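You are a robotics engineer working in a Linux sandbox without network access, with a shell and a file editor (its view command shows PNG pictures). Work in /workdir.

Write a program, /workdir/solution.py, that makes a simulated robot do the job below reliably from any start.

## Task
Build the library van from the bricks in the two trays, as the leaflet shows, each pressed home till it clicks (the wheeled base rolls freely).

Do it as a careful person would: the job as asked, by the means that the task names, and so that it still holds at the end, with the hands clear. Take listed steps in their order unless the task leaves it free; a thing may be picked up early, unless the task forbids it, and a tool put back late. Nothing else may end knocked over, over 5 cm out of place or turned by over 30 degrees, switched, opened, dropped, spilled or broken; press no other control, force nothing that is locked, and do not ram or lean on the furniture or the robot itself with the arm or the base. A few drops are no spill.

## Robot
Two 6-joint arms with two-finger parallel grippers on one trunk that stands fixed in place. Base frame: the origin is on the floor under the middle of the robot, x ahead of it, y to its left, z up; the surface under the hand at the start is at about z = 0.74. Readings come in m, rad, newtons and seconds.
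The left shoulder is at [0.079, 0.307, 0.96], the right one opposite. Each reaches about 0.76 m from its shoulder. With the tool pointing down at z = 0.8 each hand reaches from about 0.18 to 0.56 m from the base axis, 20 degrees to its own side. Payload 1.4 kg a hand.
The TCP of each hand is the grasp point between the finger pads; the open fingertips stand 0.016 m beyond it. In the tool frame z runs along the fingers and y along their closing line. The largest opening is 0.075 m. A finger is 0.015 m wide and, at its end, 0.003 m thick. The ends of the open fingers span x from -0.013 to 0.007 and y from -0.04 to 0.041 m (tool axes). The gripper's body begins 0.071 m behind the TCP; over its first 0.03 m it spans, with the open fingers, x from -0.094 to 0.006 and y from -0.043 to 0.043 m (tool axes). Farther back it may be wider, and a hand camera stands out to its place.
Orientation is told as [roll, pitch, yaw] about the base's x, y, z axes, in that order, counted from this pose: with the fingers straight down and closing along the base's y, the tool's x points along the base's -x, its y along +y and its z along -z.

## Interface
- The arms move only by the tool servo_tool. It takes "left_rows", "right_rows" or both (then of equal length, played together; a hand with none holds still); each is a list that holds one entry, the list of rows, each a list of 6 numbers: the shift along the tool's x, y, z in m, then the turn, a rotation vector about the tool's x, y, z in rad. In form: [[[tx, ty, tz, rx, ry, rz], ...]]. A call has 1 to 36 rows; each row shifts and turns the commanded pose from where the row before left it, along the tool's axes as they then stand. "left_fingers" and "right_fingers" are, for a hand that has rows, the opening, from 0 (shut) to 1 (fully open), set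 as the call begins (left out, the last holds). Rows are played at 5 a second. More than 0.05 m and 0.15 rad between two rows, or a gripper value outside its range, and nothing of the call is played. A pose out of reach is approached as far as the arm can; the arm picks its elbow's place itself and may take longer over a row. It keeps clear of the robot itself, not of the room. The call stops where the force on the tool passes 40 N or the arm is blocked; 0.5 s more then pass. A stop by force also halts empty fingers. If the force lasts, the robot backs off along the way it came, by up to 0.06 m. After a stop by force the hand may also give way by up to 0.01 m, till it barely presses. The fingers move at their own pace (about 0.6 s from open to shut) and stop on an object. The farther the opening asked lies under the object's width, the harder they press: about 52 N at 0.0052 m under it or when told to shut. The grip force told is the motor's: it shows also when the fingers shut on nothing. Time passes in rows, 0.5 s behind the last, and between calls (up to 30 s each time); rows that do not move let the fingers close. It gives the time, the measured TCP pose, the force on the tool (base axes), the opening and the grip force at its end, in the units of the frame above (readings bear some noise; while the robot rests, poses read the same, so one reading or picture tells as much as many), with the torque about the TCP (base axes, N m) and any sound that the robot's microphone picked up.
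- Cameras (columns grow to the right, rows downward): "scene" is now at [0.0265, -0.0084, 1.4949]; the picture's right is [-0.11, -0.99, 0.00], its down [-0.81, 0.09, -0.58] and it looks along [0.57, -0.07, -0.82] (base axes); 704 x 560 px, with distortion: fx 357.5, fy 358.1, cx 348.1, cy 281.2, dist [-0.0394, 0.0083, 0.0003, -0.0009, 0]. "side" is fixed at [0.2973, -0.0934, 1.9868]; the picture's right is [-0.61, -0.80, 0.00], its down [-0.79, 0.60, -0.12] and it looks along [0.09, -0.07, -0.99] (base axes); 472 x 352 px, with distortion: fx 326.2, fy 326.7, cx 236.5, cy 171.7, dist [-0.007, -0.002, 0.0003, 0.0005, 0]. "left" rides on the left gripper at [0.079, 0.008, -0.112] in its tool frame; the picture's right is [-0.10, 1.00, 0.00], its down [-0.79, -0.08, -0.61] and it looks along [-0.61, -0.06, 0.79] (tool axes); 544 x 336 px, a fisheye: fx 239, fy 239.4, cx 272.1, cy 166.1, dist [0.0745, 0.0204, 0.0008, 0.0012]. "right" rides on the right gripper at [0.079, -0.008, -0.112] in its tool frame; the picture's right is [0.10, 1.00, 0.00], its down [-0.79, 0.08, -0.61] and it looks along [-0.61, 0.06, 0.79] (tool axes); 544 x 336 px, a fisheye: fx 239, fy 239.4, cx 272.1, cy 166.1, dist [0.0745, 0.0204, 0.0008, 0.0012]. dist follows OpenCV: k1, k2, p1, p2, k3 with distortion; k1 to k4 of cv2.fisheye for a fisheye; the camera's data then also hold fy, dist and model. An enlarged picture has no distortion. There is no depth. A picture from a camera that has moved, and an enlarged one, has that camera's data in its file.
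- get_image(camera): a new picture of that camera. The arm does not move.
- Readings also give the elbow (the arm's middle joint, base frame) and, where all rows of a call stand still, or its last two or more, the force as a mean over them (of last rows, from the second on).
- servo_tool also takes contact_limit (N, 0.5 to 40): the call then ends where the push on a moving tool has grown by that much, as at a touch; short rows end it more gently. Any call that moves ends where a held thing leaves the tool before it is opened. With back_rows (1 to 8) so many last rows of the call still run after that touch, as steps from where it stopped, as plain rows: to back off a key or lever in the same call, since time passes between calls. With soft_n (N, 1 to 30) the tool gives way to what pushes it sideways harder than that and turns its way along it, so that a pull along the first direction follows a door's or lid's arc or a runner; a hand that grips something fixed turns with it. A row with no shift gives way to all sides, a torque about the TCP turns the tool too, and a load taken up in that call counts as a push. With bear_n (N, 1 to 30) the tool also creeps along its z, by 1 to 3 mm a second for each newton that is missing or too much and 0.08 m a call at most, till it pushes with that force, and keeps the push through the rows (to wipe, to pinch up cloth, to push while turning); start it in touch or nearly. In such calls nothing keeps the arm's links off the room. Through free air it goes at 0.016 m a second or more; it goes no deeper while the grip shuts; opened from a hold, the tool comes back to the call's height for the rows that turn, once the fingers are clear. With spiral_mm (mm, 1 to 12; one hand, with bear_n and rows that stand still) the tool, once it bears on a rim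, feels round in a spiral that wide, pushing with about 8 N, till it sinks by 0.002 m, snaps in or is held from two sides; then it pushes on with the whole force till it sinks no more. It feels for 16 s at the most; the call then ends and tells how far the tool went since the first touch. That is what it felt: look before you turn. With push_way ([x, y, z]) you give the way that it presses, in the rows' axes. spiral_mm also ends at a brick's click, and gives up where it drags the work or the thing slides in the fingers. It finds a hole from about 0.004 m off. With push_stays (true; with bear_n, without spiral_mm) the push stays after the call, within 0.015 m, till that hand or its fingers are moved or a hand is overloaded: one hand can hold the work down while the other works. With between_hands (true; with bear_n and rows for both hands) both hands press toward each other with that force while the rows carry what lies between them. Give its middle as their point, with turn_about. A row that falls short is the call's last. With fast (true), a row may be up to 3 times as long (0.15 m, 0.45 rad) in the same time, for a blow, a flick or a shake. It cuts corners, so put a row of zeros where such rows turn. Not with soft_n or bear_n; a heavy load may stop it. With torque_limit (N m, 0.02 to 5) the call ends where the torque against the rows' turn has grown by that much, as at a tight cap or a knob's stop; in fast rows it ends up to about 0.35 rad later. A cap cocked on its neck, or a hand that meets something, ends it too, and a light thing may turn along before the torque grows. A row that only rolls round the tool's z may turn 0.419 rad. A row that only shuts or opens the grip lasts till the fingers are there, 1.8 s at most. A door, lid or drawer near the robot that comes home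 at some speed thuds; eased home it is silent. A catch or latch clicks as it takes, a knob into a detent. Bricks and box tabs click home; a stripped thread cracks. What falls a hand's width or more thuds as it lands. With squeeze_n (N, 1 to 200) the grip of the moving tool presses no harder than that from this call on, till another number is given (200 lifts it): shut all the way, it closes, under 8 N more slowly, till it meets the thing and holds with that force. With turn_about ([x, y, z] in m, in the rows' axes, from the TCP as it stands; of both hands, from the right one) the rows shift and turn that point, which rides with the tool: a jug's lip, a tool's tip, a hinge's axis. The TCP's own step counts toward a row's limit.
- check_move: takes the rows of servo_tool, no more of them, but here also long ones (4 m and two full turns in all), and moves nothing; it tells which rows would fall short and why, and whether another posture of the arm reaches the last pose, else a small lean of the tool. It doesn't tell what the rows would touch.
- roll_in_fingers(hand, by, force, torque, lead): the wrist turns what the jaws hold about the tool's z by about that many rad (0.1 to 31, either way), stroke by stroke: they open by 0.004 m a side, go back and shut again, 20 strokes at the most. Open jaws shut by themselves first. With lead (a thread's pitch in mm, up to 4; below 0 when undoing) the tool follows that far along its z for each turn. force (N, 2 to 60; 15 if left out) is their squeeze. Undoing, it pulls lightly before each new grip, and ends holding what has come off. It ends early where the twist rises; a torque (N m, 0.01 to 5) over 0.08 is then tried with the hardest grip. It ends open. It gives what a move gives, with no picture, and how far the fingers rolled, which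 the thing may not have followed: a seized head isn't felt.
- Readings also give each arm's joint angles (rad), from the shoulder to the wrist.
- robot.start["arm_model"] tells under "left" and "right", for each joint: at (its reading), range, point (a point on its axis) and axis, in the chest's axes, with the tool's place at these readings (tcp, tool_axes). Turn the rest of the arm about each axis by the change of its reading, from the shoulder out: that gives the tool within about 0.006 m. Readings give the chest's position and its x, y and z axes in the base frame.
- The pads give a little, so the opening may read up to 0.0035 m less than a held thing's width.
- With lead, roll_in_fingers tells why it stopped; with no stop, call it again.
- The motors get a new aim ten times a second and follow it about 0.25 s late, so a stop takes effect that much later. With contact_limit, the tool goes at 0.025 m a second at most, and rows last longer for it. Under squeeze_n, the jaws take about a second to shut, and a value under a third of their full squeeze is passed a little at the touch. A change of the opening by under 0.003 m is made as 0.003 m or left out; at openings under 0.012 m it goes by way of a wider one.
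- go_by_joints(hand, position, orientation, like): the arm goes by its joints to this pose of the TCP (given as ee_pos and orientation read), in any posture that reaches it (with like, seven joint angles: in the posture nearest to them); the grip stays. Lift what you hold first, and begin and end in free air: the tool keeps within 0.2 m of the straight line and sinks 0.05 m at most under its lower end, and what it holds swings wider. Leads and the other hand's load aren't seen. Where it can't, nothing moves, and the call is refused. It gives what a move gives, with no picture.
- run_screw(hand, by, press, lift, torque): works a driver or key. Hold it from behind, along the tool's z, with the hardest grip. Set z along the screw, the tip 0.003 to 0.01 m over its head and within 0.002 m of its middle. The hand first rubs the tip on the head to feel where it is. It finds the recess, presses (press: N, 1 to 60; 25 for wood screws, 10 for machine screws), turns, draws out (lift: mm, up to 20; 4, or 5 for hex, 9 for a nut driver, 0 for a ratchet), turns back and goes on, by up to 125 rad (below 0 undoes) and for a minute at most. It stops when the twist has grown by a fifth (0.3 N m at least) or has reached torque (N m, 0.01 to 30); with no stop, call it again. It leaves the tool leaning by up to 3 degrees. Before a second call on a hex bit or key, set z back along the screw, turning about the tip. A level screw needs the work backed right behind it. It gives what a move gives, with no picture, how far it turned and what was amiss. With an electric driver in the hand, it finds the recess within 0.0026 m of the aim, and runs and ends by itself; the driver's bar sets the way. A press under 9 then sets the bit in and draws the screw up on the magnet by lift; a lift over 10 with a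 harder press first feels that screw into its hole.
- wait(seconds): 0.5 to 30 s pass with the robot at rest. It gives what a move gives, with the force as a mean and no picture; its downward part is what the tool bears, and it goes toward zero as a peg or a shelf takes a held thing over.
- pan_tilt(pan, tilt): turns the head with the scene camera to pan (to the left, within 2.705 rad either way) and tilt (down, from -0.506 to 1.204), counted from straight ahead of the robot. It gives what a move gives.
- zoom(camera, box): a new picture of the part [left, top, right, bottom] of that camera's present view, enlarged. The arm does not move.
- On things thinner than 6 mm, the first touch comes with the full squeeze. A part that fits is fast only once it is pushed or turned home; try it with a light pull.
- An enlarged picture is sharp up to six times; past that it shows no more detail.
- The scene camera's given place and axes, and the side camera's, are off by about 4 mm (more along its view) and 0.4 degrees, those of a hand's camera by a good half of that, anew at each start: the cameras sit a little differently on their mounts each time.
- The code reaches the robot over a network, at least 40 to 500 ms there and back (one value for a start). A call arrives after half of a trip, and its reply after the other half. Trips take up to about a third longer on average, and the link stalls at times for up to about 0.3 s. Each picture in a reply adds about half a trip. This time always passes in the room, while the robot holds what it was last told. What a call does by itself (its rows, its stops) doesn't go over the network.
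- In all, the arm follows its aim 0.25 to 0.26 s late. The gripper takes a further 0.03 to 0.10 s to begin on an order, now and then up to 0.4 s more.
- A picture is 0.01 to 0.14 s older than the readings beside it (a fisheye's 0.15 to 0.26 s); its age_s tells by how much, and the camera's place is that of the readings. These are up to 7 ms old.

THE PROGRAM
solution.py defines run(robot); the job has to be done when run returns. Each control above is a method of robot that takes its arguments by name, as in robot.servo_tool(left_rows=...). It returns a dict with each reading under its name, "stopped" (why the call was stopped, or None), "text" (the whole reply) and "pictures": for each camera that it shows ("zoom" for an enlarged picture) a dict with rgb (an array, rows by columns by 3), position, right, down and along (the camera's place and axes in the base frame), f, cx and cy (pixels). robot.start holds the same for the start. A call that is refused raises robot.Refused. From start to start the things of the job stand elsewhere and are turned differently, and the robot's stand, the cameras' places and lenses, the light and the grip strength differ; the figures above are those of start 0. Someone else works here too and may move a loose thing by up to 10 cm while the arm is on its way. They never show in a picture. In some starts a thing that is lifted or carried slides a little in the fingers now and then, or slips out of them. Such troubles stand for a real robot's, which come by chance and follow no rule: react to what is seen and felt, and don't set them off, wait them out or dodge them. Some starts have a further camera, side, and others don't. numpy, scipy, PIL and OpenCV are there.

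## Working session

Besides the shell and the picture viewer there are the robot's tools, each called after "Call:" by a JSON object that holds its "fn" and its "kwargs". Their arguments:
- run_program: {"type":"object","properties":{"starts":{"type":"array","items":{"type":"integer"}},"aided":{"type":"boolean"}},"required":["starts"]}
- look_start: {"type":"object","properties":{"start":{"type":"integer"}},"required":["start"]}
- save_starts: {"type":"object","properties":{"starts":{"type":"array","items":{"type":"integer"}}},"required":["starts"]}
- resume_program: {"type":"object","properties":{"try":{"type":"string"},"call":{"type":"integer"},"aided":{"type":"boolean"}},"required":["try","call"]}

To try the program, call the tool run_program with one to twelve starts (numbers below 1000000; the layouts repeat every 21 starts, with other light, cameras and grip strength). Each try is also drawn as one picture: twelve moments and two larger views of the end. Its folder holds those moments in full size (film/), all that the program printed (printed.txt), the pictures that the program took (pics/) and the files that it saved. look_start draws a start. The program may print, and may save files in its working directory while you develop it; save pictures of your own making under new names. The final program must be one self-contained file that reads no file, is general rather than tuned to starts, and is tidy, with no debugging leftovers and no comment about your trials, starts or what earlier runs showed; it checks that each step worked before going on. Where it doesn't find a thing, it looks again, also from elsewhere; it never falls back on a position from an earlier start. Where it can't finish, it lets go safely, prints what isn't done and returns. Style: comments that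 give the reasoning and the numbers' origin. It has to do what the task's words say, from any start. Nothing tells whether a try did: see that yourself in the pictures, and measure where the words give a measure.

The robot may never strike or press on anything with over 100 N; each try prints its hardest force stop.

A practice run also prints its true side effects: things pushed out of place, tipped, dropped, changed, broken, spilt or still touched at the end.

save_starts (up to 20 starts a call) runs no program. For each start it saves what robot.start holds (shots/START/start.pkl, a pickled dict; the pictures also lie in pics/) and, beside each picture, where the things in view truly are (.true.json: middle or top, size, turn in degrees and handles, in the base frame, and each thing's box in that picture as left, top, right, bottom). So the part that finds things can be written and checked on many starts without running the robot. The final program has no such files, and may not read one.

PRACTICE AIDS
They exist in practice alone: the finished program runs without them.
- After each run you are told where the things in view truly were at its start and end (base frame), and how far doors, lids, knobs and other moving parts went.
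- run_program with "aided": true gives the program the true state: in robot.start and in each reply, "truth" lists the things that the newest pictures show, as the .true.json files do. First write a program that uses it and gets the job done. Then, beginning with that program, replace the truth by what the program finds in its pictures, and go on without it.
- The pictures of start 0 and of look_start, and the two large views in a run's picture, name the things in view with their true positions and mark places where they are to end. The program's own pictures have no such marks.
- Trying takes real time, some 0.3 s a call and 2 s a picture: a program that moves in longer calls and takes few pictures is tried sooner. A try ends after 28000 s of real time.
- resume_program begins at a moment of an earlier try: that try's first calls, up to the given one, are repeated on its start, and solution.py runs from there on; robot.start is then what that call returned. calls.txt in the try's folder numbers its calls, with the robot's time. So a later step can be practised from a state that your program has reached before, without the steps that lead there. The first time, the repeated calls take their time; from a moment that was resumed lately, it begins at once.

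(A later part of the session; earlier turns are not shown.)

```bash
cd /workdir && (timeout 550 python dev/dry.py 0 1 2 3 5 6 7 8 25 31 32 33 35 36 37 38 39 40)
```

```text
0 right [ 0.39 -0.16  0.74] 0.358 moves 36 mounted 20 44s R:blbae(3.6 r0.59)> R:tep24(2.5 r0.40)* R:tep24(2.8 r0.42)*
1 right [ 0.39 -0.16  0.74] 0.358 moves 35 mounted 20 35s L:yeb12(3.5 r0.65)> R:tep24(2.5 r0.38)* R:tep24(2.8 r0.42)*
2 left [0.36 0.06 0.74] 0.384 moves 34 mounted 20 40s L:yeb12(2.5 r0.47)* L:tep24(2.5 r0.36)* L:tep24(2.8 r0.36)*
3 right [ 0.36 -0.12  0.74] 0.350 moves 35 mounted 20 41s R:tep24(2.5 r0.40)* R:tep24(2.8 r0.40)*
5 left [0.4  0.12 0.74] 0.385 moves 34 mounted 20 34s L:tep24(2.5 r0.36)* L:tep24(2.8 r0.46)*
6 left [0.4  0.12 0.74] 0.385 moves 37 mounted 20 42s (PULL teal brick 2x4) (PULL teal brick 2x4) L:teb24(3.2 r0.61)> L:reb12(3.5 r0.63)> L:tep24(2.5 r0.39)* L:tep24(2.8 r0.33)*
7 right [ 0.37 -0.19  0.74] 0.329 moves 34 mounted 20 41s L:yeb12(3.6 r0.57)> R:tep24(2.5 r0.40)* R:tep24(2.8 r0.39)*
8 right [ 0.46  -0.27   0.746] 0.401 moves 39 mounted 20 29s R:blbae(3.2 r0.60)> L:whw14(6.7 r0.70)> R:tep24(2.5 r0.41)* L:tep24(3.6 r0.56)> R:tep24(2.8 r0.42)*
25 right [ 0.38 -0.14  0.74] 0.358 moves 36 mounted 20 37s R:tep24(2.5 r0.38)* R:tep24(2.8 r0.40)*
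31 left [0.39 0.12 0.74] 0.376 moves 38 mounted 20 34s R:teb24(2.5 r0.52)> (PULL teal slope 2x4) (PULL purple brick 1x2) L:tep24(2.5 r0.37)* L:tep24(2.8 r0.49)* L:yes22(4.0 r0.63)>
32 right [ 0.34 -0.17  0.74] 0.309 moves 35 mounted 20 52s L:blb12(3.6 r0.37)> R:tep24(2.5 r0.38)* R:tep24(2.8 r0.38)*
33 right [ 0.39 -0.12  0.74] 0.376 moves 36 mounted 20 34s R:blbae(3.6 r0.60)> R:tep24(2.5 r0.38)* R:tep24(2.8 r0.48)*
35 right [ 0.39 -0.15  0.74] 0.362 moves 37 mounted 20 44s R:tep24(2.5 r0.43)* R:tep24(2.8 r0.37)*
36 left [0.36 0.08 0.74] 0.372 moves 36 mounted 20 39s L:tep24(2.5 r0.32)* L:tep24(2.8 r0.35)*
```

```bash
cd /workdir && cat src/10_math.py src/20_shapes.py src/25_gripper.py
```

```text
import collections
import contextlib
import copy
import functools
import itertools
import math

import cv2
import numpy as np
from scipy.spatial import ConvexHull, cKDTree
from scipy.spatial.transform import Rotation

MM = 0.001
DEG = math.pi / 180


# ---------------------------------------------------------------------------
# Poses (4 x 4 matrices)
# ---------------------------------------------------------------------------

def turn(vector):
    """Rotation matrix of a rotation vector."""
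    return cv2.Rodrigues(np.asarray(vector, float))[0]


def turns(axis, angles):
    """Rotation matrices about one unit axis, for any array of angles."""
    cross, angles = np.cross(np.eye(3), axis), np.asarray(angles)[..., None, None]
    return np.eye(3) + np.sin(angles) * cross + (1 - np.cos(angles)) * (cross @ cross)


def turn_vector(matrix):
    return Rotation.from_matrix(matrix).as_rotvec()


def pose(rotation=np.eye(3), position=(0, 0, 0)):
    result = np.zeros(np.shape(rotation)[:-2] + (4, 4))
    result[..., :3, :3], result[..., :3, 3], result[..., 3, 3] = rotation, position, 1
    return result


def shift(x=0.0, y=0.0, z=0.0):
    return pose(position=(x, y, z))


def spin(x=0.0, y=0.0, z=0.0):
    return pose(turn((x, y, z)))


def flat(x, y, z, yaw):
    """Pose of something that stands level."""
    return pose(turn((0, 0, yaw)), (x, y, z))


def turned(frame, yaw):
    """The pose turned about the upright through its origin."""
    return pose(turn((0, 0, yaw)) @ frame[:3, :3], frame[:3, 3])


def inverse(frame):
    return pose(frame[:3, :3].T, -frame[:3, :3].T @ frame[:3, 3])


def apply(frame, points):
    return np.asarray(points) @ frame[:3, :3].T + frame[:3, 3]


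def twist_of(frame):
    """Shift and rotation vector of a pose, as six numbers."""
    return np.r_[frame[:3, 3], turn_vector(frame[:3, :3])]


def pose_of(twist):
    return pose(turn(twist[3:]), twist[:3])


def yaw_of(frame):
    return math.atan2(frame[1, 0], frame[0, 0])


def wrap(angle):
    return (angle + math.pi) % (2 * math.pi) - math.pi


def unit(vector):
    return np.asarray(vector) / (np.linalg.norm(vector) + 1e-12)


def turn_onto(vector, goal):
    """The least rotation that takes one unit vector to the other."""
    return turn(unit(np.cross(vector, goal)) * math.acos(min(1.0, np.dot(vector, goal))))


def axes_pose(axes, position):
    """Pose from three rounded axes."""
    return pose(Rotation.from_matrix(np.array(axes, float).T).as_matrix(), position)


# ---------------------------------------------------------------------------
# Models of the parts. Their measures come from fitting them to close-ups.
# A part's frame lies in the middle of its underside, x along its longer side
# (on a sloped brick: down the slope).
# ---------------------------------------------------------------------------

PITCH = 16 * MM
BRICK_HEIGHT = 19.2 * MM
PLATE_HEIGHT = 6.4 * MM
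SIDE_GAP = 0.2 * MM                 # each side stands this far inside the grid
STUD_RADIUS, STUD_BORE, STUD_HEIGHT = 4.65 * MM, 2.9 * MM, 4.35 * MM
TOE_HEIGHT = 6.6 * MM               # of a sloped brick's low end
WINDOW_POST, WINDOW_BAR = 4.8 * MM, 6 * MM
ROUND_RADIUS = 7.8 * MM
WALL, PIN_RADIUS, TUBE_RADIUS = 2.7 * MM, 3 * MM, 6.5 * MM      # in a part's underside
DECK_TOP, DECK_BOTTOM = 32.2 * MM, 22.6 * MM
KEEL = np.array([60, 29.5, 15.5]) * MM      # the block under the deck: half length, half width, underside
AXLE, AXLE_HEIGHT = 48.8 * MM, 14.2 * MM
WHEEL_RADIUS, HUB_RADIUS, WHEEL_FACES = 14.15 * MM, 7.7 * MM, (33 * MM, 46.2 * MM)


def half_spaces(corners):
    """Rows (n, d) of the planes n.p + d <= 0 that bound the corners' hull."""
    planes = ConvexHull(corners).equations
    return planes[np.unique(planes.round(5) + 0.0, axis=0, return_index=True)[1]]


def box_corners(low, high):
    return np.array(list(itertools.product(*zip(low, high))), float)


def face_points(corners, spacing):
    """Points all over a four-cornered face."""
    a, b, c, d = corners
    across = int(max(np.linalg.norm(b - a), np.linalg.norm(c - d)) / spacing) + 2
    along = int(max(np.linalg.norm(d - a), np.linalg.norm(c - b)) / spacing) + 2
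    return np.linspace(np.linspace(a, b, across), np.linspace(d, c, across), along).reshape(-1, 3)


def box_points(corners, spacing):
    faces = ((0, 1, 3, 2), (4, 5, 7, 6), (0, 1, 5, 4), (2, 3, 7, 6), (0, 2, 6, 4), (1, 3, 7, 5))
    return np.vstack([face_points(corners[list(face)], spacing) for face in faces])


class Solids:
    """Convex bodies, for hiding and collision tests."""

    def __init__(self, hulls=()):
        self.hulls = [np.asarray(hull) for hull in hulls]
        planes = [half_spaces(hull) for hull in self.hulls]
        count = max([len(p) for p in planes], default=1)
        self.planes = np.array([np.resize(p, (count, 4)) for p in planes]).reshape(-1, count, 4)

    def moved(self, frame):
        other = Solids()
        other.hulls = [apply(frame, hull) for hull in self.hulls]
        other.planes = self.planes @ inverse(frame)
        return other

    def __add__(self, more):
        both = Solids()
        both.hulls = self.hulls + more.hulls
        count = max(self.planes.shape[1], more.planes.shape[1])
        both.planes = np.concatenate([p[:, np.arange(count) % p.shape[1]]
                                      for p in (self.planes, more.planes)])
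        return both

    def distance(self, points):
        """A lower bound of each point's distance from the bodies; negative inside."""
        if not self.hulls:
            return np.full(len(points), np.inf)
        return (self.planes[..., :3] @ points.T + self.planes[..., 3:]).max(1).min(0)

    def hide(self, points, eye, grow=-0.15 * MM):
        """Which points cannot be seen from the eye."""
        hidden = np.zeros(len(points), bool)
        for planes in self.planes:
            at_point = planes[:, :3] @ points.T + (planes[:, 3:] - grow)
            at_eye = (planes[:, :3] @ eye + planes[:, 3] - grow)[:, None]
            crossing = at_point / (at_point - at_eye + 1e-15)
            enter = np.where(at_point > 0, np.where(at_eye > 0, 2, crossing), 0).max(0)
            leave = np.where(at_eye > 0, crossing, 1).min(0)
            hidden |= enter < leave
        return hidden


def line(start, end):
    """Points along an edge, each followed by the edge's direction; corners are left out."""
    start, end = np.array(start, float), np.array(end, float)
    length = np.linalg.norm(end - start)
    count = max(1, int(length / (2 * MM)))
    along = (np.arange(count)[:, None] + 0.75) / (count + 0.5)
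    return np.hstack([start + along * (end - start), np.tile((end - start) / length, (count, 1))])


def ring(centre, radius, axis=2, count=16):
    """The same for a circle about one of the three axes."""
    angle = (np.arange(count) + 0.5) * 2 * math.pi / count
    first, second = np.eye(3)[(axis + 1) % 3], np.eye(3)[(axis + 2) % 3]
    cos, sin = np.cos(angle)[:, None], np.sin(angle)[:, None]
    return np.hstack([centre + radius * (cos * first + sin * second), cos * second - sin * first])


def prism(profile, low, high):
    """Corners and edges of an (x, z) outline drawn out along y."""
    ends = [[(x, y, z) for x, z in profile] for y in (low, high)]
    edges = [line(a, b) for a, b in zip(*ends)]
    edges += [line(end[i - 1], end[i]) for end in ends for i in range(len(end))]
    return np.array(ends[0] + ends[1]), np.vstack(edges)


def rectangle(half, bottom, top):
    return [(-half, bottom), (half, bottom), (half, top), (-half, top)]


def rests(*tips):
    """Upright, and then tipped by each of these angles (degrees about x and y)."""
    return [spin(x * DEG, y * DEG) for x, y in ((0, 0), *tips)]


ANY_SIDE = rests((90, 0), (-90, 0), (0, 90), (0, -90), (180, 0))


class Shape:
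    """Something rigid: its bodies, their edges, its cylinders (two ends and a radius), and how it can lie."""

    def __init__(self, hulls, edges, studs=(), barrels=(), sides=ANY_SIDE[:1], hollow=()):
        self.bare_edges, self.rests = np.vstack(edges), sides
        self.studs = np.array(studs, float).reshape(-1, 3)
        self.barrels, self.hollow = list(barrels), list(hollow)
        self.bodies = Solids(hulls)
        up = np.array([0, 0, STUD_HEIGHT])
        stud = np.vstack([ring(up, STUD_RADIUS), ring(up, STUD_BORE), ring(0 * up, STUD_RADIUS, count=12)])
        self.edges = np.vstack([self.bare_edges] + [stud + np.r_[at, 0, 0, 0] for at in self.studs])
        knob = Solids([np.vstack([ring(z, STUD_RADIUS, count=8)[:, :3] for z in (0 * up, up)])])
        self.solids = sum((knob.moved(pose(position=at)) for at in self.studs), self.bodies)
        self.corners = np.vstack(self.solids.hulls)
        self.low, self.high = self.corners.min(0), self.corners.max(0)
        self.middle = (self.low + self.high) / 2
        self.box = Solids([box_corners(self.low, self.high)])

    def joined(self, other, frame):
        """This with the other set on it at that pose, less the studs and edges that get covered."""
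        added = other.bodies.moved(frame)
        studs = np.vstack([self.studs[added.distance(self.studs + (0, 0, 2 * MM)) > 0], apply(frame, other.studs)])
        edges = [self.bare_edges[added.distance(self.bare_edges[:, :3]) > 0.45 * MM],
                 np.hstack([apply(frame, other.bare_edges[:, :3]), other.bare_edges[:, 3:] @ frame[:3, :3].T])]
        barrels = [(apply(frame, start), apply(frame, end), radius) for start, end, radius in other.barrels]
        return Shape(self.bodies.hulls + added.hulls, edges, studs, self.barrels + barrels)

    def rest_at(self, frame):
        """Which of the rests is nearest to this pose; 0 is upright."""
        return int(np.argmax([rest[2, :3] @ frame[2, :3] for rest in self.rests]))

    def set_on(self, height, frame):
        """The pose raised or lowered till the lowest corner is at that height."""
        return shift(z=height - apply(frame, self.corners)[:, 2].min()) @ frame

    def settled(self, height, frame):
        """The pose, near this one, in which the shape lies flat on that level."""
        up = frame[:3, :3] @ self.rests[self.rest_at(frame)][2, :3]
        return self.set_on(height, pose(turn_onto(up, (0, 0, 1)) @ frame[:3, :3], frame[:3, 3]))

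    def seen_from(self, eye):
        """The edge points, with the cylinders' outlines, that show from there."""
        edges = [self.edges] + (self.hollow if unit(eye)[2] < -0.25 else [])    # edge-on, the underside shows nothing
        for start, end, radius in self.barrels:
            side = np.cross(end - start, eye - start)
            side *= radius / (np.linalg.norm(side) + 1e-12)
            edges += [line(start + s, end + s) for s in (side, -side)]
        edges = np.vstack(edges)
        return edges[~self.solids.hide(edges[:, :3], eye)]


def stud_grid(columns, rows, height):
    return [((i - (columns - 1) / 2) * PITCH, (j - (rows - 1) / 2) * PITCH, height)
            for i in range(columns) for j in range(rows)]


def half_width(studs):
    return studs * PITCH / 2 - SIDE_GAP


def underside(columns, rows):
    """The inner edges of the walls, and of the pins or tubes that stand between the studs' places."""
    x, y = half_width(columns) - WALL, half_width(rows) - WALL
    corners = [(-x, -y, 0), (x, -y, 0), (x, y, 0), (-x, y, 0)]
    return [line(corners[i - 1], corners[i]) for i in range(4)] + [
        ring(np.array(at), radius, count=12) for at in stud_grid(columns - 1, max(1, rows - 1), 0)
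        for radius in ((PIN_RADIUS,) if rows == 1 else (TUBE_RADIUS, STUD_RADIUS))]


def make_brick(columns, rows, height):
    hull, edges = prism(rectangle(half_width(columns), 0, height), -half_width(rows), half_width(rows))
    return Shape([hull], [edges], stud_grid(columns, rows, height), (), ANY_SIDE, underside(columns, rows))


def make_slope(rows):
    half, height = half_width(2), BRICK_HEIGHT
    profile = [(-half, 0), (half, 0), (half, TOE_HEIGHT), (0, height), (-half, height)]
    hull, edges = prism(profile, -half_width(rows), half_width(rows))
    # It can't stand on its toe; upside down it lies on that and on its studs.
    sides = rests((90, 0), (-90, 0), (0, -90), (0, 138.5))
    return Shape([hull], [edges], stud_grid(2, rows, height)[:rows], (), sides, underside(2, rows))


def make_window(columns):
    half, depth, height = half_width(columns), half_width(1), 2 * BRICK_HEIGHT
    inner, sill, lintel = half - WINDOW_POST, WINDOW_BAR, height - WINDOW_BAR
    bars = [box_corners((a, -depth, c), (b, depth, d)) for a, b, c, d in (
        (-half, half, 0, sill), (-half, half, lintel, height),
        (-half, -inner, 0, height), (inner, half, 0, height))]
    edges = [prism(profile, -depth, depth)[1]
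             for profile in (rectangle(half, 0, height), rectangle(inner, sill, lintel))]
    return Shape(bars, edges, stud_grid(columns, 1, height), (), ANY_SIDE, underside(columns, 1))


def make_round():
    ends = np.array([(0, 0, 0), (0, 0, BRICK_HEIGHT)])
    hull = np.vstack([ring(end, ROUND_RADIUS, count=12)[:, :3] for end in ends])
    rims = [ring(end, ROUND_RADIUS, count=24) for end in ends]
    return Shape([hull], rims, ends[1:], [(*ends, ROUND_RADIUS)], ANY_SIDE, [ring(ends[0], STUD_RADIUS)])


def make_base():
    deck, deck_edges = prism(rectangle(half_width(8), DECK_BOTTOM, DECK_TOP), -half_width(4), half_width(4))
    keel, keel_edges = prism(rectangle(KEEL[0], KEEL[2], DECK_BOTTOM), -KEEL[1], KEEL[1])
    hulls, edges, barrels = [deck, keel], [deck_edges, keel_edges[keel_edges[:, 2] < DECK_BOTTOM - MM]], []
    for x, side in itertools.product((-AXLE, AXLE), (-1, 1)):
        ends = np.array([(x, side * y, AXLE_HEIGHT) for y in WHEEL_FACES])
        hulls.append(np.vstack([ring(end, WHEEL_RADIUS, 1, 14)[:, :3] for end in ends]))
        edges += [ring(end, WHEEL_RADIUS, 1, 32) for end in ends] + [ring(ends[1], HUB_RADIUS, 1, 20)]
        barrels.append((*ends, WHEEL_RADIUS))
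    return Shape(hulls, edges, stud_grid(8, 4, DECK_TOP), barrels)


SHAPES = {
    "base": make_base(),
    "brick 2x4": make_brick(4, 2, BRICK_HEIGHT),
    "brick 1x2": make_brick(2, 1, BRICK_HEIGHT),
    "plate 2x4": make_brick(4, 2, PLATE_HEIGHT),
    "plate 3x4": make_brick(4, 3, PLATE_HEIGHT),
    "slope 2x4": make_slope(4),
    "slope 2x2": make_slope(2),
    "window 1x2": make_window(2),
    "window 1x4": make_window(4),
    "round 1x1": make_round(),
}


def symmetries(kind):
    """The turns about its upright axis that leave a part as it is."""
    step = 15 if kind == "round 1x1" else 360 if kind.startswith("slope") else 180
    return [spin(z=angle * DEG) for angle in range(0, 360, step)]


# ---------------------------------------------------------------------------
# The leaflet
# ---------------------------------------------------------------------------

class Slot:
    """A part's place on the base: in studs from its middle toward the front (u)
    and the left (v), in plates over the deck, and its yaw in degrees."""

    def __init__(self, colour, kind, u, v, level, yaw):
        self.colour, self.kind, self.u, self.v = colour, kind, u, v
        self.frame = flat(u * PITCH, v * PITCH, DECK_TOP + level * PLATE_HEIGHT, yaw * DEG)

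    def __str__(self):
        return f"{self.colour} {self.kind} at ({self.u}, {self.v})"


# The steps as the leaflet on the table pictures them.
LEAFLET = [
    [Slot("teal", "brick 2x4", -2, v, 0, 0) for v in (-1, 1)],
    [Slot("teal", "brick 2x4", 1, 0, 0, 90), Slot("teal", "slope 2x4", 3, 0, 0, 0)],
    [Slot(colour, "brick 1x2", i - 2.5, 0, 3, 90) for i, colour in enumerate(("red", "yellow", "blue"))],
    [Slot(colour, "brick 1x2", i - 2.5, 0, 6, 90) for i, colour in enumerate(("green", "purple", "orange"))],
    [Slot("white", "window 1x2", 1, v, 3, 0) for v in (-1.5, 1.5)],
    [Slot("white", "window 1x4", u, 0, 3, 90) for u in (-3.5, 2.5)],
    [Slot("teal", "plate 2x4", -2, v, 9, 0) for v in (-1, 1)] + [Slot("white", "plate 3x4", 1.5, 0, 9, 90)],
    [Slot("yellow", "slope 2x2", -3, 0, 10, 0), Slot("yellow", "slope 2x2", -1, 0, 10, 180),
     Slot("orange", "round 1x1", 1.5, -0.5, 10, 0)],
]


def studs_under(slot):
    """The studs that hold a part, in its own frame."""
    studs = [apply(other.frame, SHAPES[other.kind].studs) for step in LEAFLET for other in step]
    studs = apply(inverse(slot.frame), np.vstack(studs + [SHAPES["base"].studs]))
    return studs[(np.abs(studs) < (*SHAPES[slot.kind].high[:2], MM)).all(1)]

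# ---------------------------------------------------------------------------
# The gripper, in the tool's axes
# ---------------------------------------------------------------------------

FULL_OPENING = 0.075
NOTHING_HELD = 8 * MM       # half the width of the narrowest part
FINGERTIP = 16 * MM
# Sections of a finger in mm: distance behind its tip, thickness, and how far it
# reaches along -x. It ends at x = 6 on the camera's side. Measured with the
# other hand's camera.
FINGER = np.array([(0, 3, 7), (15, 5.5, 21), (28, 10, 33), (55, 26, 58), (87, 26, 88)]) * MM
FINGER_FRONT = 6 * MM
HOUSING = [box_corners((-0.094, -0.052, -0.10), (0.008, 0.052, -0.071)),
           box_corners((-0.078, -0.034, -0.20), (-0.01, 0.034, -0.10)),
           box_corners((-0.01, -0.014, -0.128), (0.07, 0.014, -0.112)),     # the camera's stalk
           box_corners((0.066, -0.026, -0.138), (0.104, 0.026, -0.102))]    # the camera


def finger_sections(opening, side):
    """Four corners for each section: inner front, outer front, outer back, inner back."""
    return np.array([[(x, side * (opening / 2 + y), FINGERTIP - behind)
                      for x, y in ((FINGER_FRONT, 0), (FINGER_FRONT, thick), (-back, thick), (-back, 0))]
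                     for behind, thick, back in FINGER])


def make_fingers(opening):
    hulls, edges = [], []
    for side in (-1, 1):
        sections = finger_sections(opening, side)
        hulls += [np.vstack(pair) for pair in zip(sections, sections[1:])]
        edges += [line(a[corner], b[corner]) for a, b in zip(sections[:2], sections[1:]) for corner in (1, 3)]
        edges += [line(sections[0, 0], sections[0, corner]) for corner in (1, 3)]
    return Shape(hulls, edges)
```

```bash
cd /workdir && cat src/30_vision.py
```

```text
# ---------------------------------------------------------------------------
# Fitting a model to a picture
# ---------------------------------------------------------------------------

class Picture:
    """An enlarged (so undistorted) picture, with the camera's pose in the base frame."""

    def __init__(self, data, camera=None):
        self.rgb = np.asarray(data["rgb"])
        self.f, self.centre = data["f"], np.array([data["cx"], data["cy"]])
        self.size = np.array(self.rgb.shape[1::-1])
        self.camera = camera_pose(data) if camera is None else camera
        # How well a level's height and tilt are known in it: a hand's camera is less sure of its place.
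        self.level_spread = (0.5 * MM, 0.005) if camera is None else (5 * MM, 0.02)
        self.smooth = cv2.GaussianBlur(self.rgb.astype(np.float32), (0, 0), 1.0)
        self.slopes = [cv2.Sobel(self.smooth, cv2.CV_32F, 1 - axis, axis, scale=1 / 8) for axis in (0, 1)]
        # What counts as a faint edge: well above the grain, and less where it is dark.
        grain = np.median(np.abs(self.slopes[0][::3, ::3]))
        light = cv2.blur(self.smooth.mean(2), (7, 7))
        self.faint = (1.0 + 4 * grain) * (0.35 + light / 220)
        self.fields = {}

    @property
    def eye(self):
        return self.camera[:3, 3]

    def cut_out(self, cut):
        """The part [rows, columns] as a picture of its own."""
        other = copy.copy(self)
        other.rgb, other.smooth, other.faint = self.rgb[cut], self.smooth[cut], self.faint[cut]
        other.slopes, other.fields = [slope[cut] for slope in self.slopes], {}
        other.centre = self.centre - (cut[1].start, cut[0].start)
        other.size = np.array(other.rgb.shape[1::-1])
        return other

    def project(self, points):
        """Pixels and depths of base-frame points."""
        local = apply(inverse(self.camera), points)
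        depth = np.maximum(local[..., 2:], 1e-3)
        return self.f * local[..., :2] / depth + self.centre, depth[..., 0]

    def on_level(self, pixels, height):
        """Where the rays of these pixels meet a level plane."""
        pixels = np.asarray(pixels, float)
        rays = np.concatenate([(pixels - self.centre) / self.f, np.ones_like(pixels[..., :1])], -1)
        rays = rays @ self.camera[:3, :3].T
        return self.eye + rays * (height - self.eye[2]) / rays[..., 2:]

    def holds(self, pixels, margin=2):
        return ((pixels > margin) & (pixels < self.size - 1 - margin)).all(-1)

    def scale_at(self, point):
        """Pixels per metre there."""
        return self.f / self.project(point)[1]

    def sample(self, image, pixels):
        pixels = np.asarray(pixels, np.float32)
        grid = pixels.reshape(len(pixels), -1, 2)
        found = cv2.remap(image, grid, None, cv2.INTER_LINEAR, borderMode=cv2.BORDER_REPLICATE)
        return found.reshape(pixels.shape[:-1] + image.shape[2:])

    def edges_across(self, pixels, normals, reach):
        """Offsets and weights (0 to 1) of all edges that cross each short search line."""
        steps = np.arange(-reach - 1, reach + 2)
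        spots = pixels[:, None] + steps[:, None] * normals[:, None]
        gx, gy = (self.sample(slope, spots) for slope in self.slopes)
        nx, ny = normals[:, 0, None, None], normals[:, 1, None, None]
        across = np.sqrt(((gx * nx + gy * ny) ** 2).mean(2))
        along = np.sqrt(((gx * ny - gy * nx) ** 2).mean(2))
        before, here, after = across[:, :-2], across[:, 1:-1], across[:, 2:]
        peak = (here > before) & (here >= after)
        offsets = steps[1:-1] + np.where(peak, 0.5 * (before - after) / (before - 2 * here + after - 1e-9), 0)
        faint = self.sample(self.faint, spots[:, 1:-1])
        clear = np.maximum(here - 1.5 * along[:, 1:-1], 0) ** 2
        return offsets, peak * clear / (here ** 2 + faint ** 2)

    def direction_field(self, shrink):
        """Edge direction (doubled angle) times certainty, at a coarser scale."""
        if shrink not in self.fields:
            small = cv2.resize(self.smooth, None, fx=1 / shrink, fy=1 / shrink, interpolation=cv2.INTER_AREA)
            faint = cv2.resize(self.faint, small.shape[1::-1], interpolation=cv2.INTER_AREA)
            gx, gy = (cv2.Sobel(small, cv2.CV_32F, 1 - axis, axis, scale=1 / 8) for axis in (0, 1))
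            xx, yy, xy = (gx * gx).mean(2), (gy * gy).mean(2), (gx * gy).mean(2)
            norm = xx + yy + (faint * (1 + 0.5 * shrink)) ** 2
            self.fields[shrink] = np.dstack([(xx - yy) / norm, 2 * xy / norm])
        return self.fields[shrink]


def camera_pose(data):
    return axes_pose([data[axis] for axis in ("right", "down", "along")], data["position"])


def visible_edges(picture, shape, frame, screens=None):
    """The model's edge points that neither it nor the screens (base frame) hide."""
    edges = shape.seen_from(apply(inverse(frame), picture.eye))
    if screens is not None:
        edges = edges[~screens.hide(apply(frame, edges[:, :3]), picture.eye, grow=0.7 * MM)]
    return edges


def trace(picture, edges, frame):
    """Pixels of edge points and the edges' normals in the picture."""
    pixels = picture.project(apply(frame, edges[:, :3]))[0]
    tangents = picture.project(apply(frame, edges[:, :3] + 1e-4 * edges[:, 3:]))[0] - pixels
    tangents /= np.linalg.norm(tangents, axis=1)[:, None] + 1e-12
    return pixels, tangents[:, ::-1] * (1, -1)


def search(picture, shape, guesses, reach, screens=None, cell=0.9 * MM, lying=True):
    """Slide each guess over the picture; give (score, pose) of its best match, best first.

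    A match scores the agreement of the edges' directions, which averages to
    nothing over clutter. The pose is moved along the level it is lying on, or
    else square to the line of sight.
    """
    scale = picture.scale_at(apply(guesses[0], shape.middle))
    if picture.f / scale < 0.03:    # at or behind the camera
        return []
    shrink = max(1, round(scale * cell))
    span = int(reach * scale / shrink) + 1
    field = cv2.copyMakeBorder(picture.direction_field(shrink), *[2 * span] * 4, cv2.BORDER_CONSTANT)
    windows = np.lib.stride_tricks.sliding_window_view(field, (2 * span + 1, 2 * span + 1), (0, 1))
    matches = []
    for guess in guesses:
        pixels, normals = trace(picture, visible_edges(picture, shape, guess, screens), guess)
        cells = np.rint((pixels + 0.5) / shrink - 0.5).astype(int) + span
        # One point to a cell, or a face seen edge-on would outweigh the rest; and 400 are enough.
        chosen = np.sort(np.unique(cells @ (1, 1j), return_index=True)[1])
        chosen = chosen[np.linspace(0, len(chosen) - 1, min(len(chosen), 400)).astype(int)]
        cells, normals = cells[chosen], normals[chosen]
        inside = ((cells >= 0) & (cells < windows.shape[1::-1])).all(1)
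        if inside.sum() < 12:
            continue
        nx, ny = normals[inside].T
        wanted = np.stack([nx * nx - ny * ny, 2 * nx * ny], 1).astype(np.float32)
        scores = np.tensordot(wanted, windows[cells[inside, 1], cells[inside, 0]], 2) / len(cells)
        row, column = np.unravel_index(scores.argmax(), scores.shape)
        middle = apply(guess, shape.middle)
        pixel = picture.project(middle)[0] + (np.array([column, row]) - span) * shrink
        ray = picture.camera[:3, :3] @ np.r_[(pixel - picture.centre) / picture.f, 1]
        normal = np.array([0, 0, 1]) if lying else ray
        spot = picture.eye + ray * ((middle - picture.eye) @ normal) / (ray @ normal)
        matches.append((float(scores.max()), pose(position=spot - middle) @ guess))
    return sorted(matches, key=lambda match: -match[0])


class Fit:
    """A fitted pose, the share of the model's edge points found there, and how many there are."""

    def __init__(self, frame, score=0.0, count=0):
        self.frame, self.score, self.count = frame, score, count


def lying_spread(sideways, height, tilt, yaw):
    """The spread, for refine, of something that lies on a level."""
    return [sideways, sideways, height, tilt, tilt, yaw]


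def refine(picture, shape, guess, spread, reach=2 * MM, screens=None, prior=None):
    """Pull the model's edges onto the picture's.

    spread: how far the pose may be from the prior (default: the guess), as three
    shifts and three turns in the base's axes. Every edge near a model point
    pulls on it, inside a window that narrows step by step.
    """
    frame, prior = guess, guess if prior is None else prior
    per_spread = np.kron(np.eye(2), prior[:3, :3]) / np.array(spread)[:, None]
    stiffness = per_spread.T @ per_spread
    scale = picture.scale_at(apply(guess, shape.middle))
    widest = np.clip(reach * scale, 2, 60)
    for stage, window in enumerate((widest, max(2.0, widest / 2), 2.0)):
        if stage != 1:
            edges = visible_edges(picture, shape, frame, screens)
        pixels, normals = trace(picture, edges, frame)
        inside = picture.holds(pixels)
        if inside.sum() < 12:
            return Fit(guess)
        points, pixels, normals = edges[inside, :3], pixels[inside], normals[inside]
        offsets, weights = picture.edges_across(pixels, normals, int(window) + 2)
        # How each point moves along its normal when the pose changes.
        local = inverse(picture.camera) @ frame
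        x, y, z = apply(local, points).T
        nx, ny = normals.T
        pull = np.stack([nx, ny, -(nx * x + ny * y) / z], 1) * (picture.f / z)[:, None] @ local[:3, :3]
        rates = np.hstack([pull, np.cross(points, pull)])
        away, change = twist_of(inverse(prior) @ frame), np.zeros(6)
        for width in np.geomspace(window / 2, max(0.8, window / 5), 7):
            near = weights * np.exp(-0.5 * ((offsets - (rates @ change)[:, None]) / width) ** 2)
            total = near.sum(1)
            targets = (near * offsets).sum(1) / (total + 1e-9)
            # Neighbouring points err alike, so each counts as thrice as vague as the window.
            trust = total / (total + 0.3) / (3 * width) ** 2
            normal = rates.T @ (rates * trust[:, None]) + stiffness
            change = np.linalg.solve(normal, rates.T @ (trust * targets) - stiffness @ away)
        frame = frame @ pose_of(change)
    # Points that fall together in the picture, as those of a face seen edge-on do, count as one.
    shares = 1 / cKDTree(pixels).query_ball_point(pixels, MM * scale, return_length=True)
    return Fit(frame, float(np.average(near.max(1), weights=shares)), shares.sum())



def evidence_of(fit, filled=1.0, coloured=False):
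    """Edges found count for a model and edges missed against it, so a small part does not
    win by fitting a piece of a large one. It also counts how far its colour fills it."""
    return fit.count * ((fit.score + 0.1 * coloured) * min(1.0, filled / 0.8) - 0.2)


def fit_near(picture, shape, frame, reach, spread, screens):
    """The best fit within reach of that pose."""
    # Sliding a guess over the picture keeps its size, so there are guesses at several distances.
    sight = unit(apply(frame, shape.middle) - picture.eye)
    depth, wide, guesses = reach * np.linalg.norm(sight[:2]) + 2 * MM, reach > 8 * MM, [frame]
    for far in (0, -0.4, 0.4, -0.8, 0.8) if wide else (0, -0.7, 0.7):
        yawed = [shift(*sight * depth * far) @ turned(frame, yaw * DEG) for yaw in ((-8, -4, 0, 4, 8) if wide else (0,))]
        guesses += [match for _, match in search(picture, shape, yawed, reach, screens, lying=False)[:1]]
    fit = max((refine(picture, shape, guess, spread, 3 * MM, screens) for guess in guesses), key=lambda fit: fit.score)
    return refine(picture, shape, fit.frame, spread, 1.2 * MM, screens)


def in_right_row(picture, shape, fit, spread, screens):
    """Studs repeat and the van rolls easily, so a fair fit can be whole rows off. This moves it to the best row."""
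    while True:
        other = max((refine(picture, shape, fit.frame @ shift(x * PITCH, y * PITCH), spread, 2 * MM, screens)
                     for x, y in [(x, 0) for x in (-3, -2, -1, 1, 2, 3)] + [(0, -1), (0, 1)]), key=evidence_of)
        if evidence_of(other) < 1.1 * max(evidence_of(fit), 0) + 5:
            return fit
        fit = refine(picture, shape, other.frame, spread, 1.2 * MM, screens)
```

```bash
cd /workdir && cat src/35_survey.py
```

```text
# ---------------------------------------------------------------------------
# Finding the things on the table with the scene camera
# ---------------------------------------------------------------------------

TABLE = 0.74                        # height of the table, as the task gives it
TRAY_FLOOR, TRAY_RIM_TOP, TRAY_RIM = 6 * MM, 13 * MM, 6 * MM

# Range of hue (degrees) of each plastic with the table as grey, and its least saturation.
HUES = {"red": (-20, 13, 0.5), "orange": (13, 32, 0.5), "yellow": (32, 60, 0.5), "green": (85, 157, 0.3),
        "teal": (157, 197, 0.35), "blue": (197, 243, 0.4), "purple": (243, 300, 0.3)}
WOOD_SATURATION = 0.7   # the trays' rims have the hue of the warm ones, but stay under this


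def lens_pixels(data, local):
    """Where points, in the camera's axes, fall in its plain (distorted) picture."""
    local = np.asarray(local, float)
    off_axis = np.hypot(local[..., 0], local[..., 1]) + 1e-9
    if data["model"] == "fisheye":
        radius, terms = np.arctan2(off_axis, local[..., 2]), data["dist"]
    else:
        radius, terms = off_axis / local[..., 2], data["dist"][:2]
    radius = radius * (1 + sum(k * radius ** (2 * i + 2) for i, k in enumerate(terms)))
    return local[..., :2] * (radius / off_axis)[..., None] * (data["f"], data["fy"]) + (data["cx"], data["cy"])


def stitch(tiles, points):
    """Enlarged pictures of one camera at rest, blended into one picture that just holds these points."""
    f = float(np.median([tile["f"] for tile in tiles]))
    corners = np.array([(-tile["cx"] / tile["f"], -tile["cy"] / tile["f"]) for tile in tiles]) * f
    local = apply(inverse(camera_pose(tiles[0])), points)
    pixels = f * local[:, :2] / local[:, 2:]
    origin, size = pixels.min(0), tuple(int(n) for n in np.ptp(pixels, axis=0))
    total, weight = np.zeros(size[::-1] + (3,), np.float32), np.zeros(size[::-1], np.float32)
    for tile, corner in zip(tiles, corners):
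        place = np.c_[np.eye(2) * f / tile["f"], corner - origin]
        inward = [np.minimum(np.arange(n), np.arange(n)[::-1]) for n in tile["rgb"].shape[:2]]
        share = cv2.warpAffine(np.minimum.outer(*inward).astype(np.float32), place, size)
        total += share[..., None] * cv2.warpAffine(tile["rgb"].astype(np.float32), place, size,
                                                   flags=cv2.INTER_CUBIC, borderMode=cv2.BORDER_REPLICATE)
        weight += share
    rgb = (total / (weight[..., None] + 1e-6)).clip(0, 255).astype(np.uint8)
    return dict(tiles[0], rgb=rgb, f=f, cx=-origin[0], cy=-origin[1])


def disc(diameter):
    return cv2.getStructuringElement(cv2.MORPH_ELLIPSE, (int(diameter) | 1,) * 2)


def morph(mask, operation, diameter):
    return cv2.morphologyEx(mask.astype(np.uint8), operation, disc(diameter)) > 0


def table_grey(colours):
    """The table's colour among colours from the table and the trays: their less red half."""
    colours = colours.reshape(-1, 3)
    redness = colours[:, 0] / (colours.sum(1) + 1)
    return np.median(colours[redness <= np.median(redness)], 0)


def hue_saturation_value(image, grey):
    return cv2.split(cv2.cvtColor(image / np.float32(grey), cv2.COLOR_RGB2HSV))


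def hue_gap(hue, other):
    return np.abs((hue - other + 180) % 360 - 180)


def colour_mask(colour, hue, saturation, value, lenient=False):
    """Where a picture has that colour; if lenient, also under glare or with the tray mirrored in it."""
    if colour == "white":
        return (value > 0.6) & (saturation < 0.28)
    low, high, least = HUES[colour]
    return ((hue_gap(hue, (low + high) / 2) < (high - low) / 2 + 5 * lenient)
            & (saturation > least * (0.6 if lenient else 1)) & (value > 0.2))


class Furniture:
    """The table's front edge, the trays and the leaflet, from a plain scene picture."""

    STEP = 2 * MM

    def __init__(self, data):
        xs, ys = np.arange(0.14, 0.92, self.STEP), np.arange(-0.85, 0.85, self.STEP)
        self.origin = np.array([xs[0], ys[0]])
        x, y = np.meshgrid(xs, ys, indexing="ij")

        def from_above(height):
            local = apply(inverse(camera_pose(data)), np.dstack([x, y, np.full_like(x, height)]))
            return cv2.remap(cv2.GaussianBlur(data["rgb"].astype(np.float32), (0, 0), 0.7),
                             lens_pixels(data, local).astype(np.float32), None, cv2.INTER_LINEAR)

        view = from_above(TABLE)
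        grey = table_grey(view[(x > 0.32) & (x < 0.66) & (np.abs(y) < 0.45)])
        hue, saturation, value = hue_saturation_value(view, grey)
        # The floor and the table's edge band are wood: walk from the robot until the wood ends.
        wood = (saturation > 0.25) | (value < 0.5)
        self.front = float(xs[np.argmax(wood[:, np.abs(ys) < 0.3].mean(1) < 0.35)])

        # The table's sides are the two edges, about 1.2 m apart, that run all the way back from there.
        step = np.abs(np.roll(view, 2, 1) - np.roll(view, -2, 1)).max(2)[(xs > self.front + 0.01) & (xs < 0.8)]
        lines = np.sqrt(np.percentile(step, 30, axis=0)) * (np.abs(ys) < 0.83)
        pairs = np.add.outer(lines, lines) * (np.abs(ys - ys[:, None] - 1.2) < 0.03)
        self.sides = ys[list(np.unravel_index(pairs.argmax(), pairs.shape))]

        # The leaflet is the one wide thing behind the parts that is brighter than the table.
        paper = morph((value > 1.08 * np.median(value[(x > 0.6) & (np.abs(y) < 0.4) & (x < 0.7)]))
                      & (x > 0.6) & (np.abs(y) < 0.42) & (saturation < 0.25) & (hue_gap(hue, 350) > 25),
                      cv2.MORPH_CLOSE, 5)
        self.leaflet = self.near_edge(paper, value)

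        hue, saturation, value = hue_saturation_value(from_above(TABLE + TRAY_RIM_TOP), grey)
        tray = ((hue_gap(hue, 350) < 25) & (saturation > 0.08) | (hue_gap(hue, 30) < 20) & (saturation > 0.25))
        tray = morph(tray & self.on_table(x, y, 0.01) & (x > self.front + 0.02), cv2.MORPH_CLOSE, 3)
        self.trays = [self.rectangle_in(tray & (side * y > -0.05)) for side in (1, -1)]
        self.trays = [tray for tray in self.trays if tray is not None]
        self.rims = Solids([hull for tray in self.trays for hull in self.rims_of(*tray)])
        self.solids = self.rims
        if self.leaflet is not None:
            self.solids += Solids([[(x + back, y, TABLE + z) for x, y in self.leaflet
                                    for back, z in ((0, -0.02), (0.05, 0.3), (0.15, 0.3), (0.15, -0.02))]])

    def largest(self, mask, narrowest):
        """Outline points (base frame) of the largest patch, without holes and narrow outgrowths."""
        filled = np.zeros(mask.shape, np.uint8)
        cv2.drawContours(filled, cv2.findContours(mask.astype(np.uint8), cv2.RETR_EXTERNAL,
                                                  cv2.CHAIN_APPROX_NONE)[0], -1, 1, -1)
        outlines = cv2.findContours(morph(filled, cv2.MORPH_OPEN, narrowest / self.STEP).astype(np.uint8),
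                                    cv2.RETR_EXTERNAL, cv2.CHAIN_APPROX_NONE)[0]
        if not outlines:
            return None
        return max(outlines, key=cv2.contourArea)[:, 0, ::-1] * self.STEP + self.origin

    def near_edge(self, mask, value):
        """The two ends of the leaflet's foot: a line through the mask's near side, as far as an edge runs there."""
        outline = self.largest(mask, 0.05)
        if outline is None:
            return None
        ys = np.linspace(outline[:, 1].min() + 0.06, outline[:, 1].max() - 0.06, 15)
        xs = np.array([outline[np.abs(outline[:, 1] - y) < 2 * self.STEP, 0].min() for y in ys])
        slope = np.median((xs[7:] - xs[:-7]) / (ys[7:] - ys[:-7]))
        crossing, middle = np.median(xs - slope * ys), ys.mean()
        ys = middle + np.arange(-0.36, 0.36, self.STEP)
        cells = np.rint((np.c_[crossing + slope * ys, ys] - self.origin) / self.STEP).astype(int)
        across = value[np.clip(cells[:, :1] + np.arange(-5, 6), 0, len(value) - 1), cells[:, 1:]]
        edge = morph(np.ptp(across, axis=1)[None] > 0.06, cv2.MORPH_CLOSE, 7)[0] | (np.abs(ys - middle) < 0.07)
        run = np.cumsum(~edge)
        ends = ys[run == run[len(ys) // 2]][[0, -1]]
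        return np.c_[crossing + slope * ends, ends]

    def rectangle_in(self, mask):
        """Pose and half sizes of a tray. Medians of its sides ignore bricks that touch it."""
        outline = self.largest(mask, 0.06)
        if outline is None:
            return None
        middle = (outline.min(0) + outline.max(0)) / 2

        def sides(yaw):
            local = (outline - middle) @ turn((0, 0, yaw))[:2, :2]
            axis = np.abs(local / np.abs(local).max(0)).argmax(1)
            groups = [local[(axis == a) & (sign * local[:, a] > 0), a] for a in (0, 1) for sign in (-1, 1)]
            places = np.array([np.median(group) for group in groups])
            return sum(np.minimum(np.abs(g - p), 4 * MM).sum() for g, p in zip(groups, places)), places

        yaw = min(np.arange(-45, 45, 0.5) * DEG, key=lambda yaw: sides(yaw)[0])
        places = sides(yaw)[1].reshape(2, 2)
        return flat(*middle, TABLE, yaw) @ shift(*places.mean(1)), np.ptp(places, axis=1) / 2 + self.STEP / 2

    @staticmethod
    def rims_of(frame, half):
        x, y = half
        rims = (((-x, -y), (TRAY_RIM - x, y)), ((x - TRAY_RIM, -y), (x, y)),
                ((-x, -y), (x, TRAY_RIM - y)), ((-x, y - TRAY_RIM), (x, y)))
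        return [apply(frame, box_corners((*low, -0.02), (*high, TRAY_RIM_TOP))) for low, high in rims]

    def level(self, point):
        """Height of what lies under this point: the table or a tray's floor."""
        inside = any((np.abs(apply(inverse(frame), np.r_[point[:2], TABLE])[:2]) < half).all()
                     for frame, half in self.trays)
        return TABLE + inside * TRAY_FLOOR

    def on_table(self, x, y, margin):
        return (x > self.front + margin) & (x < 0.8) & (y > self.sides[0] + margin) & (y < self.sides[1] - margin)

    def work_space(self):
        """Corners of the space over the table in which the parts lie."""
        return box_corners((self.front - 0.02, self.sides[0] - 0.02, TABLE), (0.76, self.sides[1] + 0.02, TABLE + 0.05))

    def on_leaflet(self, x, y):
        """Mask of the points of the table that lie behind the leaflet's foot."""
        if self.leaflet is None:
            return np.zeros(np.shape(x), bool)
        (x0, y0), (x1, y1) = self.leaflet
        return (x > np.interp(y, (y0, y1), (x0, x1)) - 6 * MM) & (y > y0 - 0.01) & (y < y1 + 0.01)

    def settled(self, shape, frame):
        return shape.settled(self.level(apply(frame, shape.middle)), frame)


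def silhouette(picture, solids, grow=0):
    """Mask of the picture that these bodies cover."""
    mask = np.zeros(picture.rgb.shape[:2], np.uint8)
    for hull in solids.hulls:
        outline = cv2.convexHull(np.rint(picture.project(hull)[0].clip(-2e4, 2e4)).astype(np.int32))
        cv2.fillConvexPoly(mask, outline, 1)
        if grow:
            cv2.polylines(mask, [outline], True, 1, 2 * grow)
    return mask > 0


class Part:
    """A loose thing as last seen."""

    def __init__(self, colour, kind, frame=np.eye(4), shape=None):
        self.colour, self.kind, self.frame, self.shape = colour, kind, frame, shape or SHAPES[kind]
        self.evidence = 0.0     # how clearly the picture in which it was found showed it
        self.seen_as = None     # what ties a hand's sightings of it together

    def __str__(self):
        return f"{self.colour} {self.kind}"

    @property
    def middle(self):
        return apply(self.frame, self.shape.middle)

    @property
    def solids(self):
        return self.shape.solids.moved(self.frame)

    @property
    def rest(self):
        return self.shape.rest_at(self.frame)

    @property
    def bottom(self):
        return apply(self.frame, self.shape.corners)[:, 2].min()

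    @property
    def perched(self):
        """Whether it lies on the van."""
        return self.bottom > TABLE + DECK_BOTTOM

    def overlaps(self, other):
        inner = box_points(self.shape.middle + (self.shape.box.hulls[0] - self.shape.middle) * 0.75, 5 * MM)
        return other.shape.bodies.distance(apply(inverse(other.frame) @ self.frame, inner)).min() < -MM

    def on_each_side(self):
        return [Part(self.colour, self.kind, rest, self.shape) for rest in self.shape.rests]


def distinct_yaws(model):
    """The yaws that differ to the eye, as closely as the part's size needs."""
    span = 360 // len(symmetries(model.kind)) if model.shape is SHAPES[model.kind] else 360
    if abs(model.frame[2, 2]) < 0.9:    # half a turn gives what lying on the opposite side would
        span = max(span, 180)
    size = max(model.shape.high - model.shape.low)
    return np.arange(0, span, 15 if size < 0.025 else 9 if size < 0.05 else 6 if size < 0.1 else 4) * DEG


def matches_near(picture, mask, models, pixel, reach, level, screens=None):
    """Parts like these models (which give a kind and how it lies) around a pixel of their colour's mask.

    level gives the height of what lies under a point.
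    """
    near = picture.on_level(pixel, TABLE + 0.015)
    hidden = False if screens is None else silhouette(picture, screens)
    for model in models:
        shape = model.shape
        lying = shape.set_on(level(near), model.frame)
        middle = apply(lying, shape.middle)
        spot = picture.on_level(pixel, middle[2])
        guesses = [flat(*spot, yaw) @ shift(*-middle) @ lying for yaw in distinct_yaws(model)]
        for _, guess in search(picture, shape, guesses, reach, cell=1.3 * MM)[:3]:
            guess = shape.set_on(level(apply(guess, shape.middle)), guess)
            fit = refine(picture, shape, guess, lying_spread(0.01, *picture.level_spread, 0.2), 2.5 * MM, screens)
            part = Part(model.colour, model.kind, fit.frame, shape)
            inside = silhouette(picture, part.solids)
            if fit.count and inside.any():
                part.evidence = evidence_of(fit, (mask | hidden)[inside].mean(), model.colour in HUES)
                part.score = fit.score
                yield part


def best_set(candidates, wanted):
    """Of these candidates, those with most evidence that neither overlap nor are more than is wanted."""
    distinct = []
    for part in sorted(candidates, key=lambda part: -part.evidence):
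        if not any(other.kind == part.kind and np.linalg.norm(other.middle - part.middle) < 5 * MM
                   for other in distinct):
            distinct.append(part)

    def best(rest, wanted):
        rest = [part for part in rest if part.kind in wanted]
        if not rest:
            return []
        first, still_wanted = rest[0], list(wanted)
        still_wanted.remove(first.kind)
        apart = [part for part in rest[1:] if not clashes[id(first), id(part)]]
        return max([first] + best(apart, still_wanted), best(rest[1:], wanted),
                   key=lambda parts: sum(part.evidence for part in parts))

    distinct = distinct[:18]
    clashes = {(id(a), id(b)): a.overlaps(b) or b.overlaps(a) for a, b in itertools.combinations(distinct, 2)}
    return best(distinct, wanted)


class Overview:
    """A view of the table with about 1.5 pixels to the millimetre, sorted by colours."""

    def __init__(self, picture, furniture, known=()):
        self.picture, self.furniture, self.known = picture, furniture, list(known)
        corners = np.float32([(0, 0), (1, 0), (1, 1), (0, 1)] * picture.size)
        to_table = cv2.getPerspectiveTransform(corners, np.float32(picture.on_level(corners, TABLE)[:, :2]))
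        x, y = cv2.split(cv2.perspectiveTransform(
            np.dstack(np.meshgrid(*(np.arange(n, dtype=np.float32) for n in picture.size))), to_table))
        self.open = furniture.on_table(x, y, -0.004) & ~furniture.on_leaflet(x, y)
        grey = table_grey(picture.smooth[self.open & (x > 0.32) & (x < 0.66) & (np.abs(y) < 0.45)][::50])
        for part in known:
            self.open &= ~silhouette(picture, part.solids, grow=6)
        _, saturation, value = tones = hue_saturation_value(picture.smooth, grey)
        # Seeds are where a part surely is, and colours all that may belong to it.
        self.colours = {colour: colour_mask(colour, *tones, lenient=True) for colour in (*HUES, "white")}
        self.seeds = {colour: colour_mask(colour, *tones) for colour in HUES}
        black = (value < 0.33) & ~np.any(list(self.seeds.values()), 0)
        wood = silhouette(picture, furniture.rims, grow=6) | (x < furniture.front + 6 * MM)
        for colour in ("red", "orange", "yellow"):
            self.seeds[colour] &= ~wood | (saturation > WOOD_SATURATION)
        # White parts hardly differ from the table in colour, but they are full of edges.
        coloured = black | (saturation > 0.28)
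        steep = cv2.magnitude(*picture.slopes).mean(2) > 1.3 * picture.faint
        edgy = morph(steep & self.open & ~morph(coloured, cv2.MORPH_DILATE, 9), cv2.MORPH_CLOSE, 19)
        self.seeds.update(white=morph(edgy, cv2.MORPH_OPEN, 9),
                          black=morph(morph(black, cv2.MORPH_CLOSE, 9), cv2.MORPH_OPEN, 11))
        self.colours["black"] = coloured | edgy     # the base gets built on

    def candidates(self, models):
        """All that looks like one of these models, which are of one colour."""
        picture, colour, found = self.picture, models[0].colour, []
        rest = morph(self.seeds[colour] & self.open, cv2.MORPH_OPEN, 3)
        for _ in range(30):
            # The thickest patch that is left comes first.
            density = cv2.blur(rest.astype(np.float32), (41, 41))
            pixel = np.array(cv2.minMaxLoc(cv2.blur(density, (21, 21)))[3])
            scale = picture.scale_at(picture.on_level(pixel, TABLE))
            if density.max() * 41 ** 2 < 110 * (MM * scale) ** 2:
                break
            reach = 0.07 if colour == "black" else 0.03
            half = int((reach + max(max(model.shape.high - model.shape.low) for model in models) * 0.7) * scale)
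            corner = np.maximum(pixel - half, 0)
            cut = np.s_[corner[1]:pixel[1] + half, corner[0]:pixel[0] + half]
            detail = picture.cut_out(cut)
            parts = [part for part in matches_near(detail, self.colours[colour][cut], models,
                                                   pixel - corner, reach, self.furniture.level)
                     if part.evidence > 5 and self.furniture.on_table(*part.middle[:2], 0)
                     and not self.furniture.on_leaflet(*part.middle[:2]) and not any(map(part.overlaps, self.known))]
            found += parts
            before = rest[cut].sum()
            for part in sorted(parts, key=lambda part: -part.evidence)[:1]:
                rest[cut] &= ~silhouette(detail, part.solids, grow=5)
            if before - rest[cut].sum() < 100:
                rest = cv2.circle(rest.astype(np.uint8), tuple(map(int, pixel)), 32, 0, -1) > 0
        return found

    def find(self, wanted):
        """The wanted parts (models, one for each), as far as they are found. They get masked out."""
        parts = []
        for colour in sorted({model.colour for model in wanted}, key=lambda colour: colour == "white"):
            kinds = [model.kind for model in wanted if model.colour == colour]
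            for sides in (np.s_[:1], np.s_[1:]):    # what does not stand upright may have fallen over
                models = {model.kind: model for model in wanted if model.colour == colour and model.kind in kinds}
                models = [lying for model in models.values() for lying in model.on_each_side()[sides]]
                for part in best_set(self.candidates(models), kinds) if models else ():
                    self.open &= ~silhouette(self.picture, part.solids)
                    self.known.append(part)
                    parts.append(part)
                    kinds.remove(part.kind)
        return parts
```

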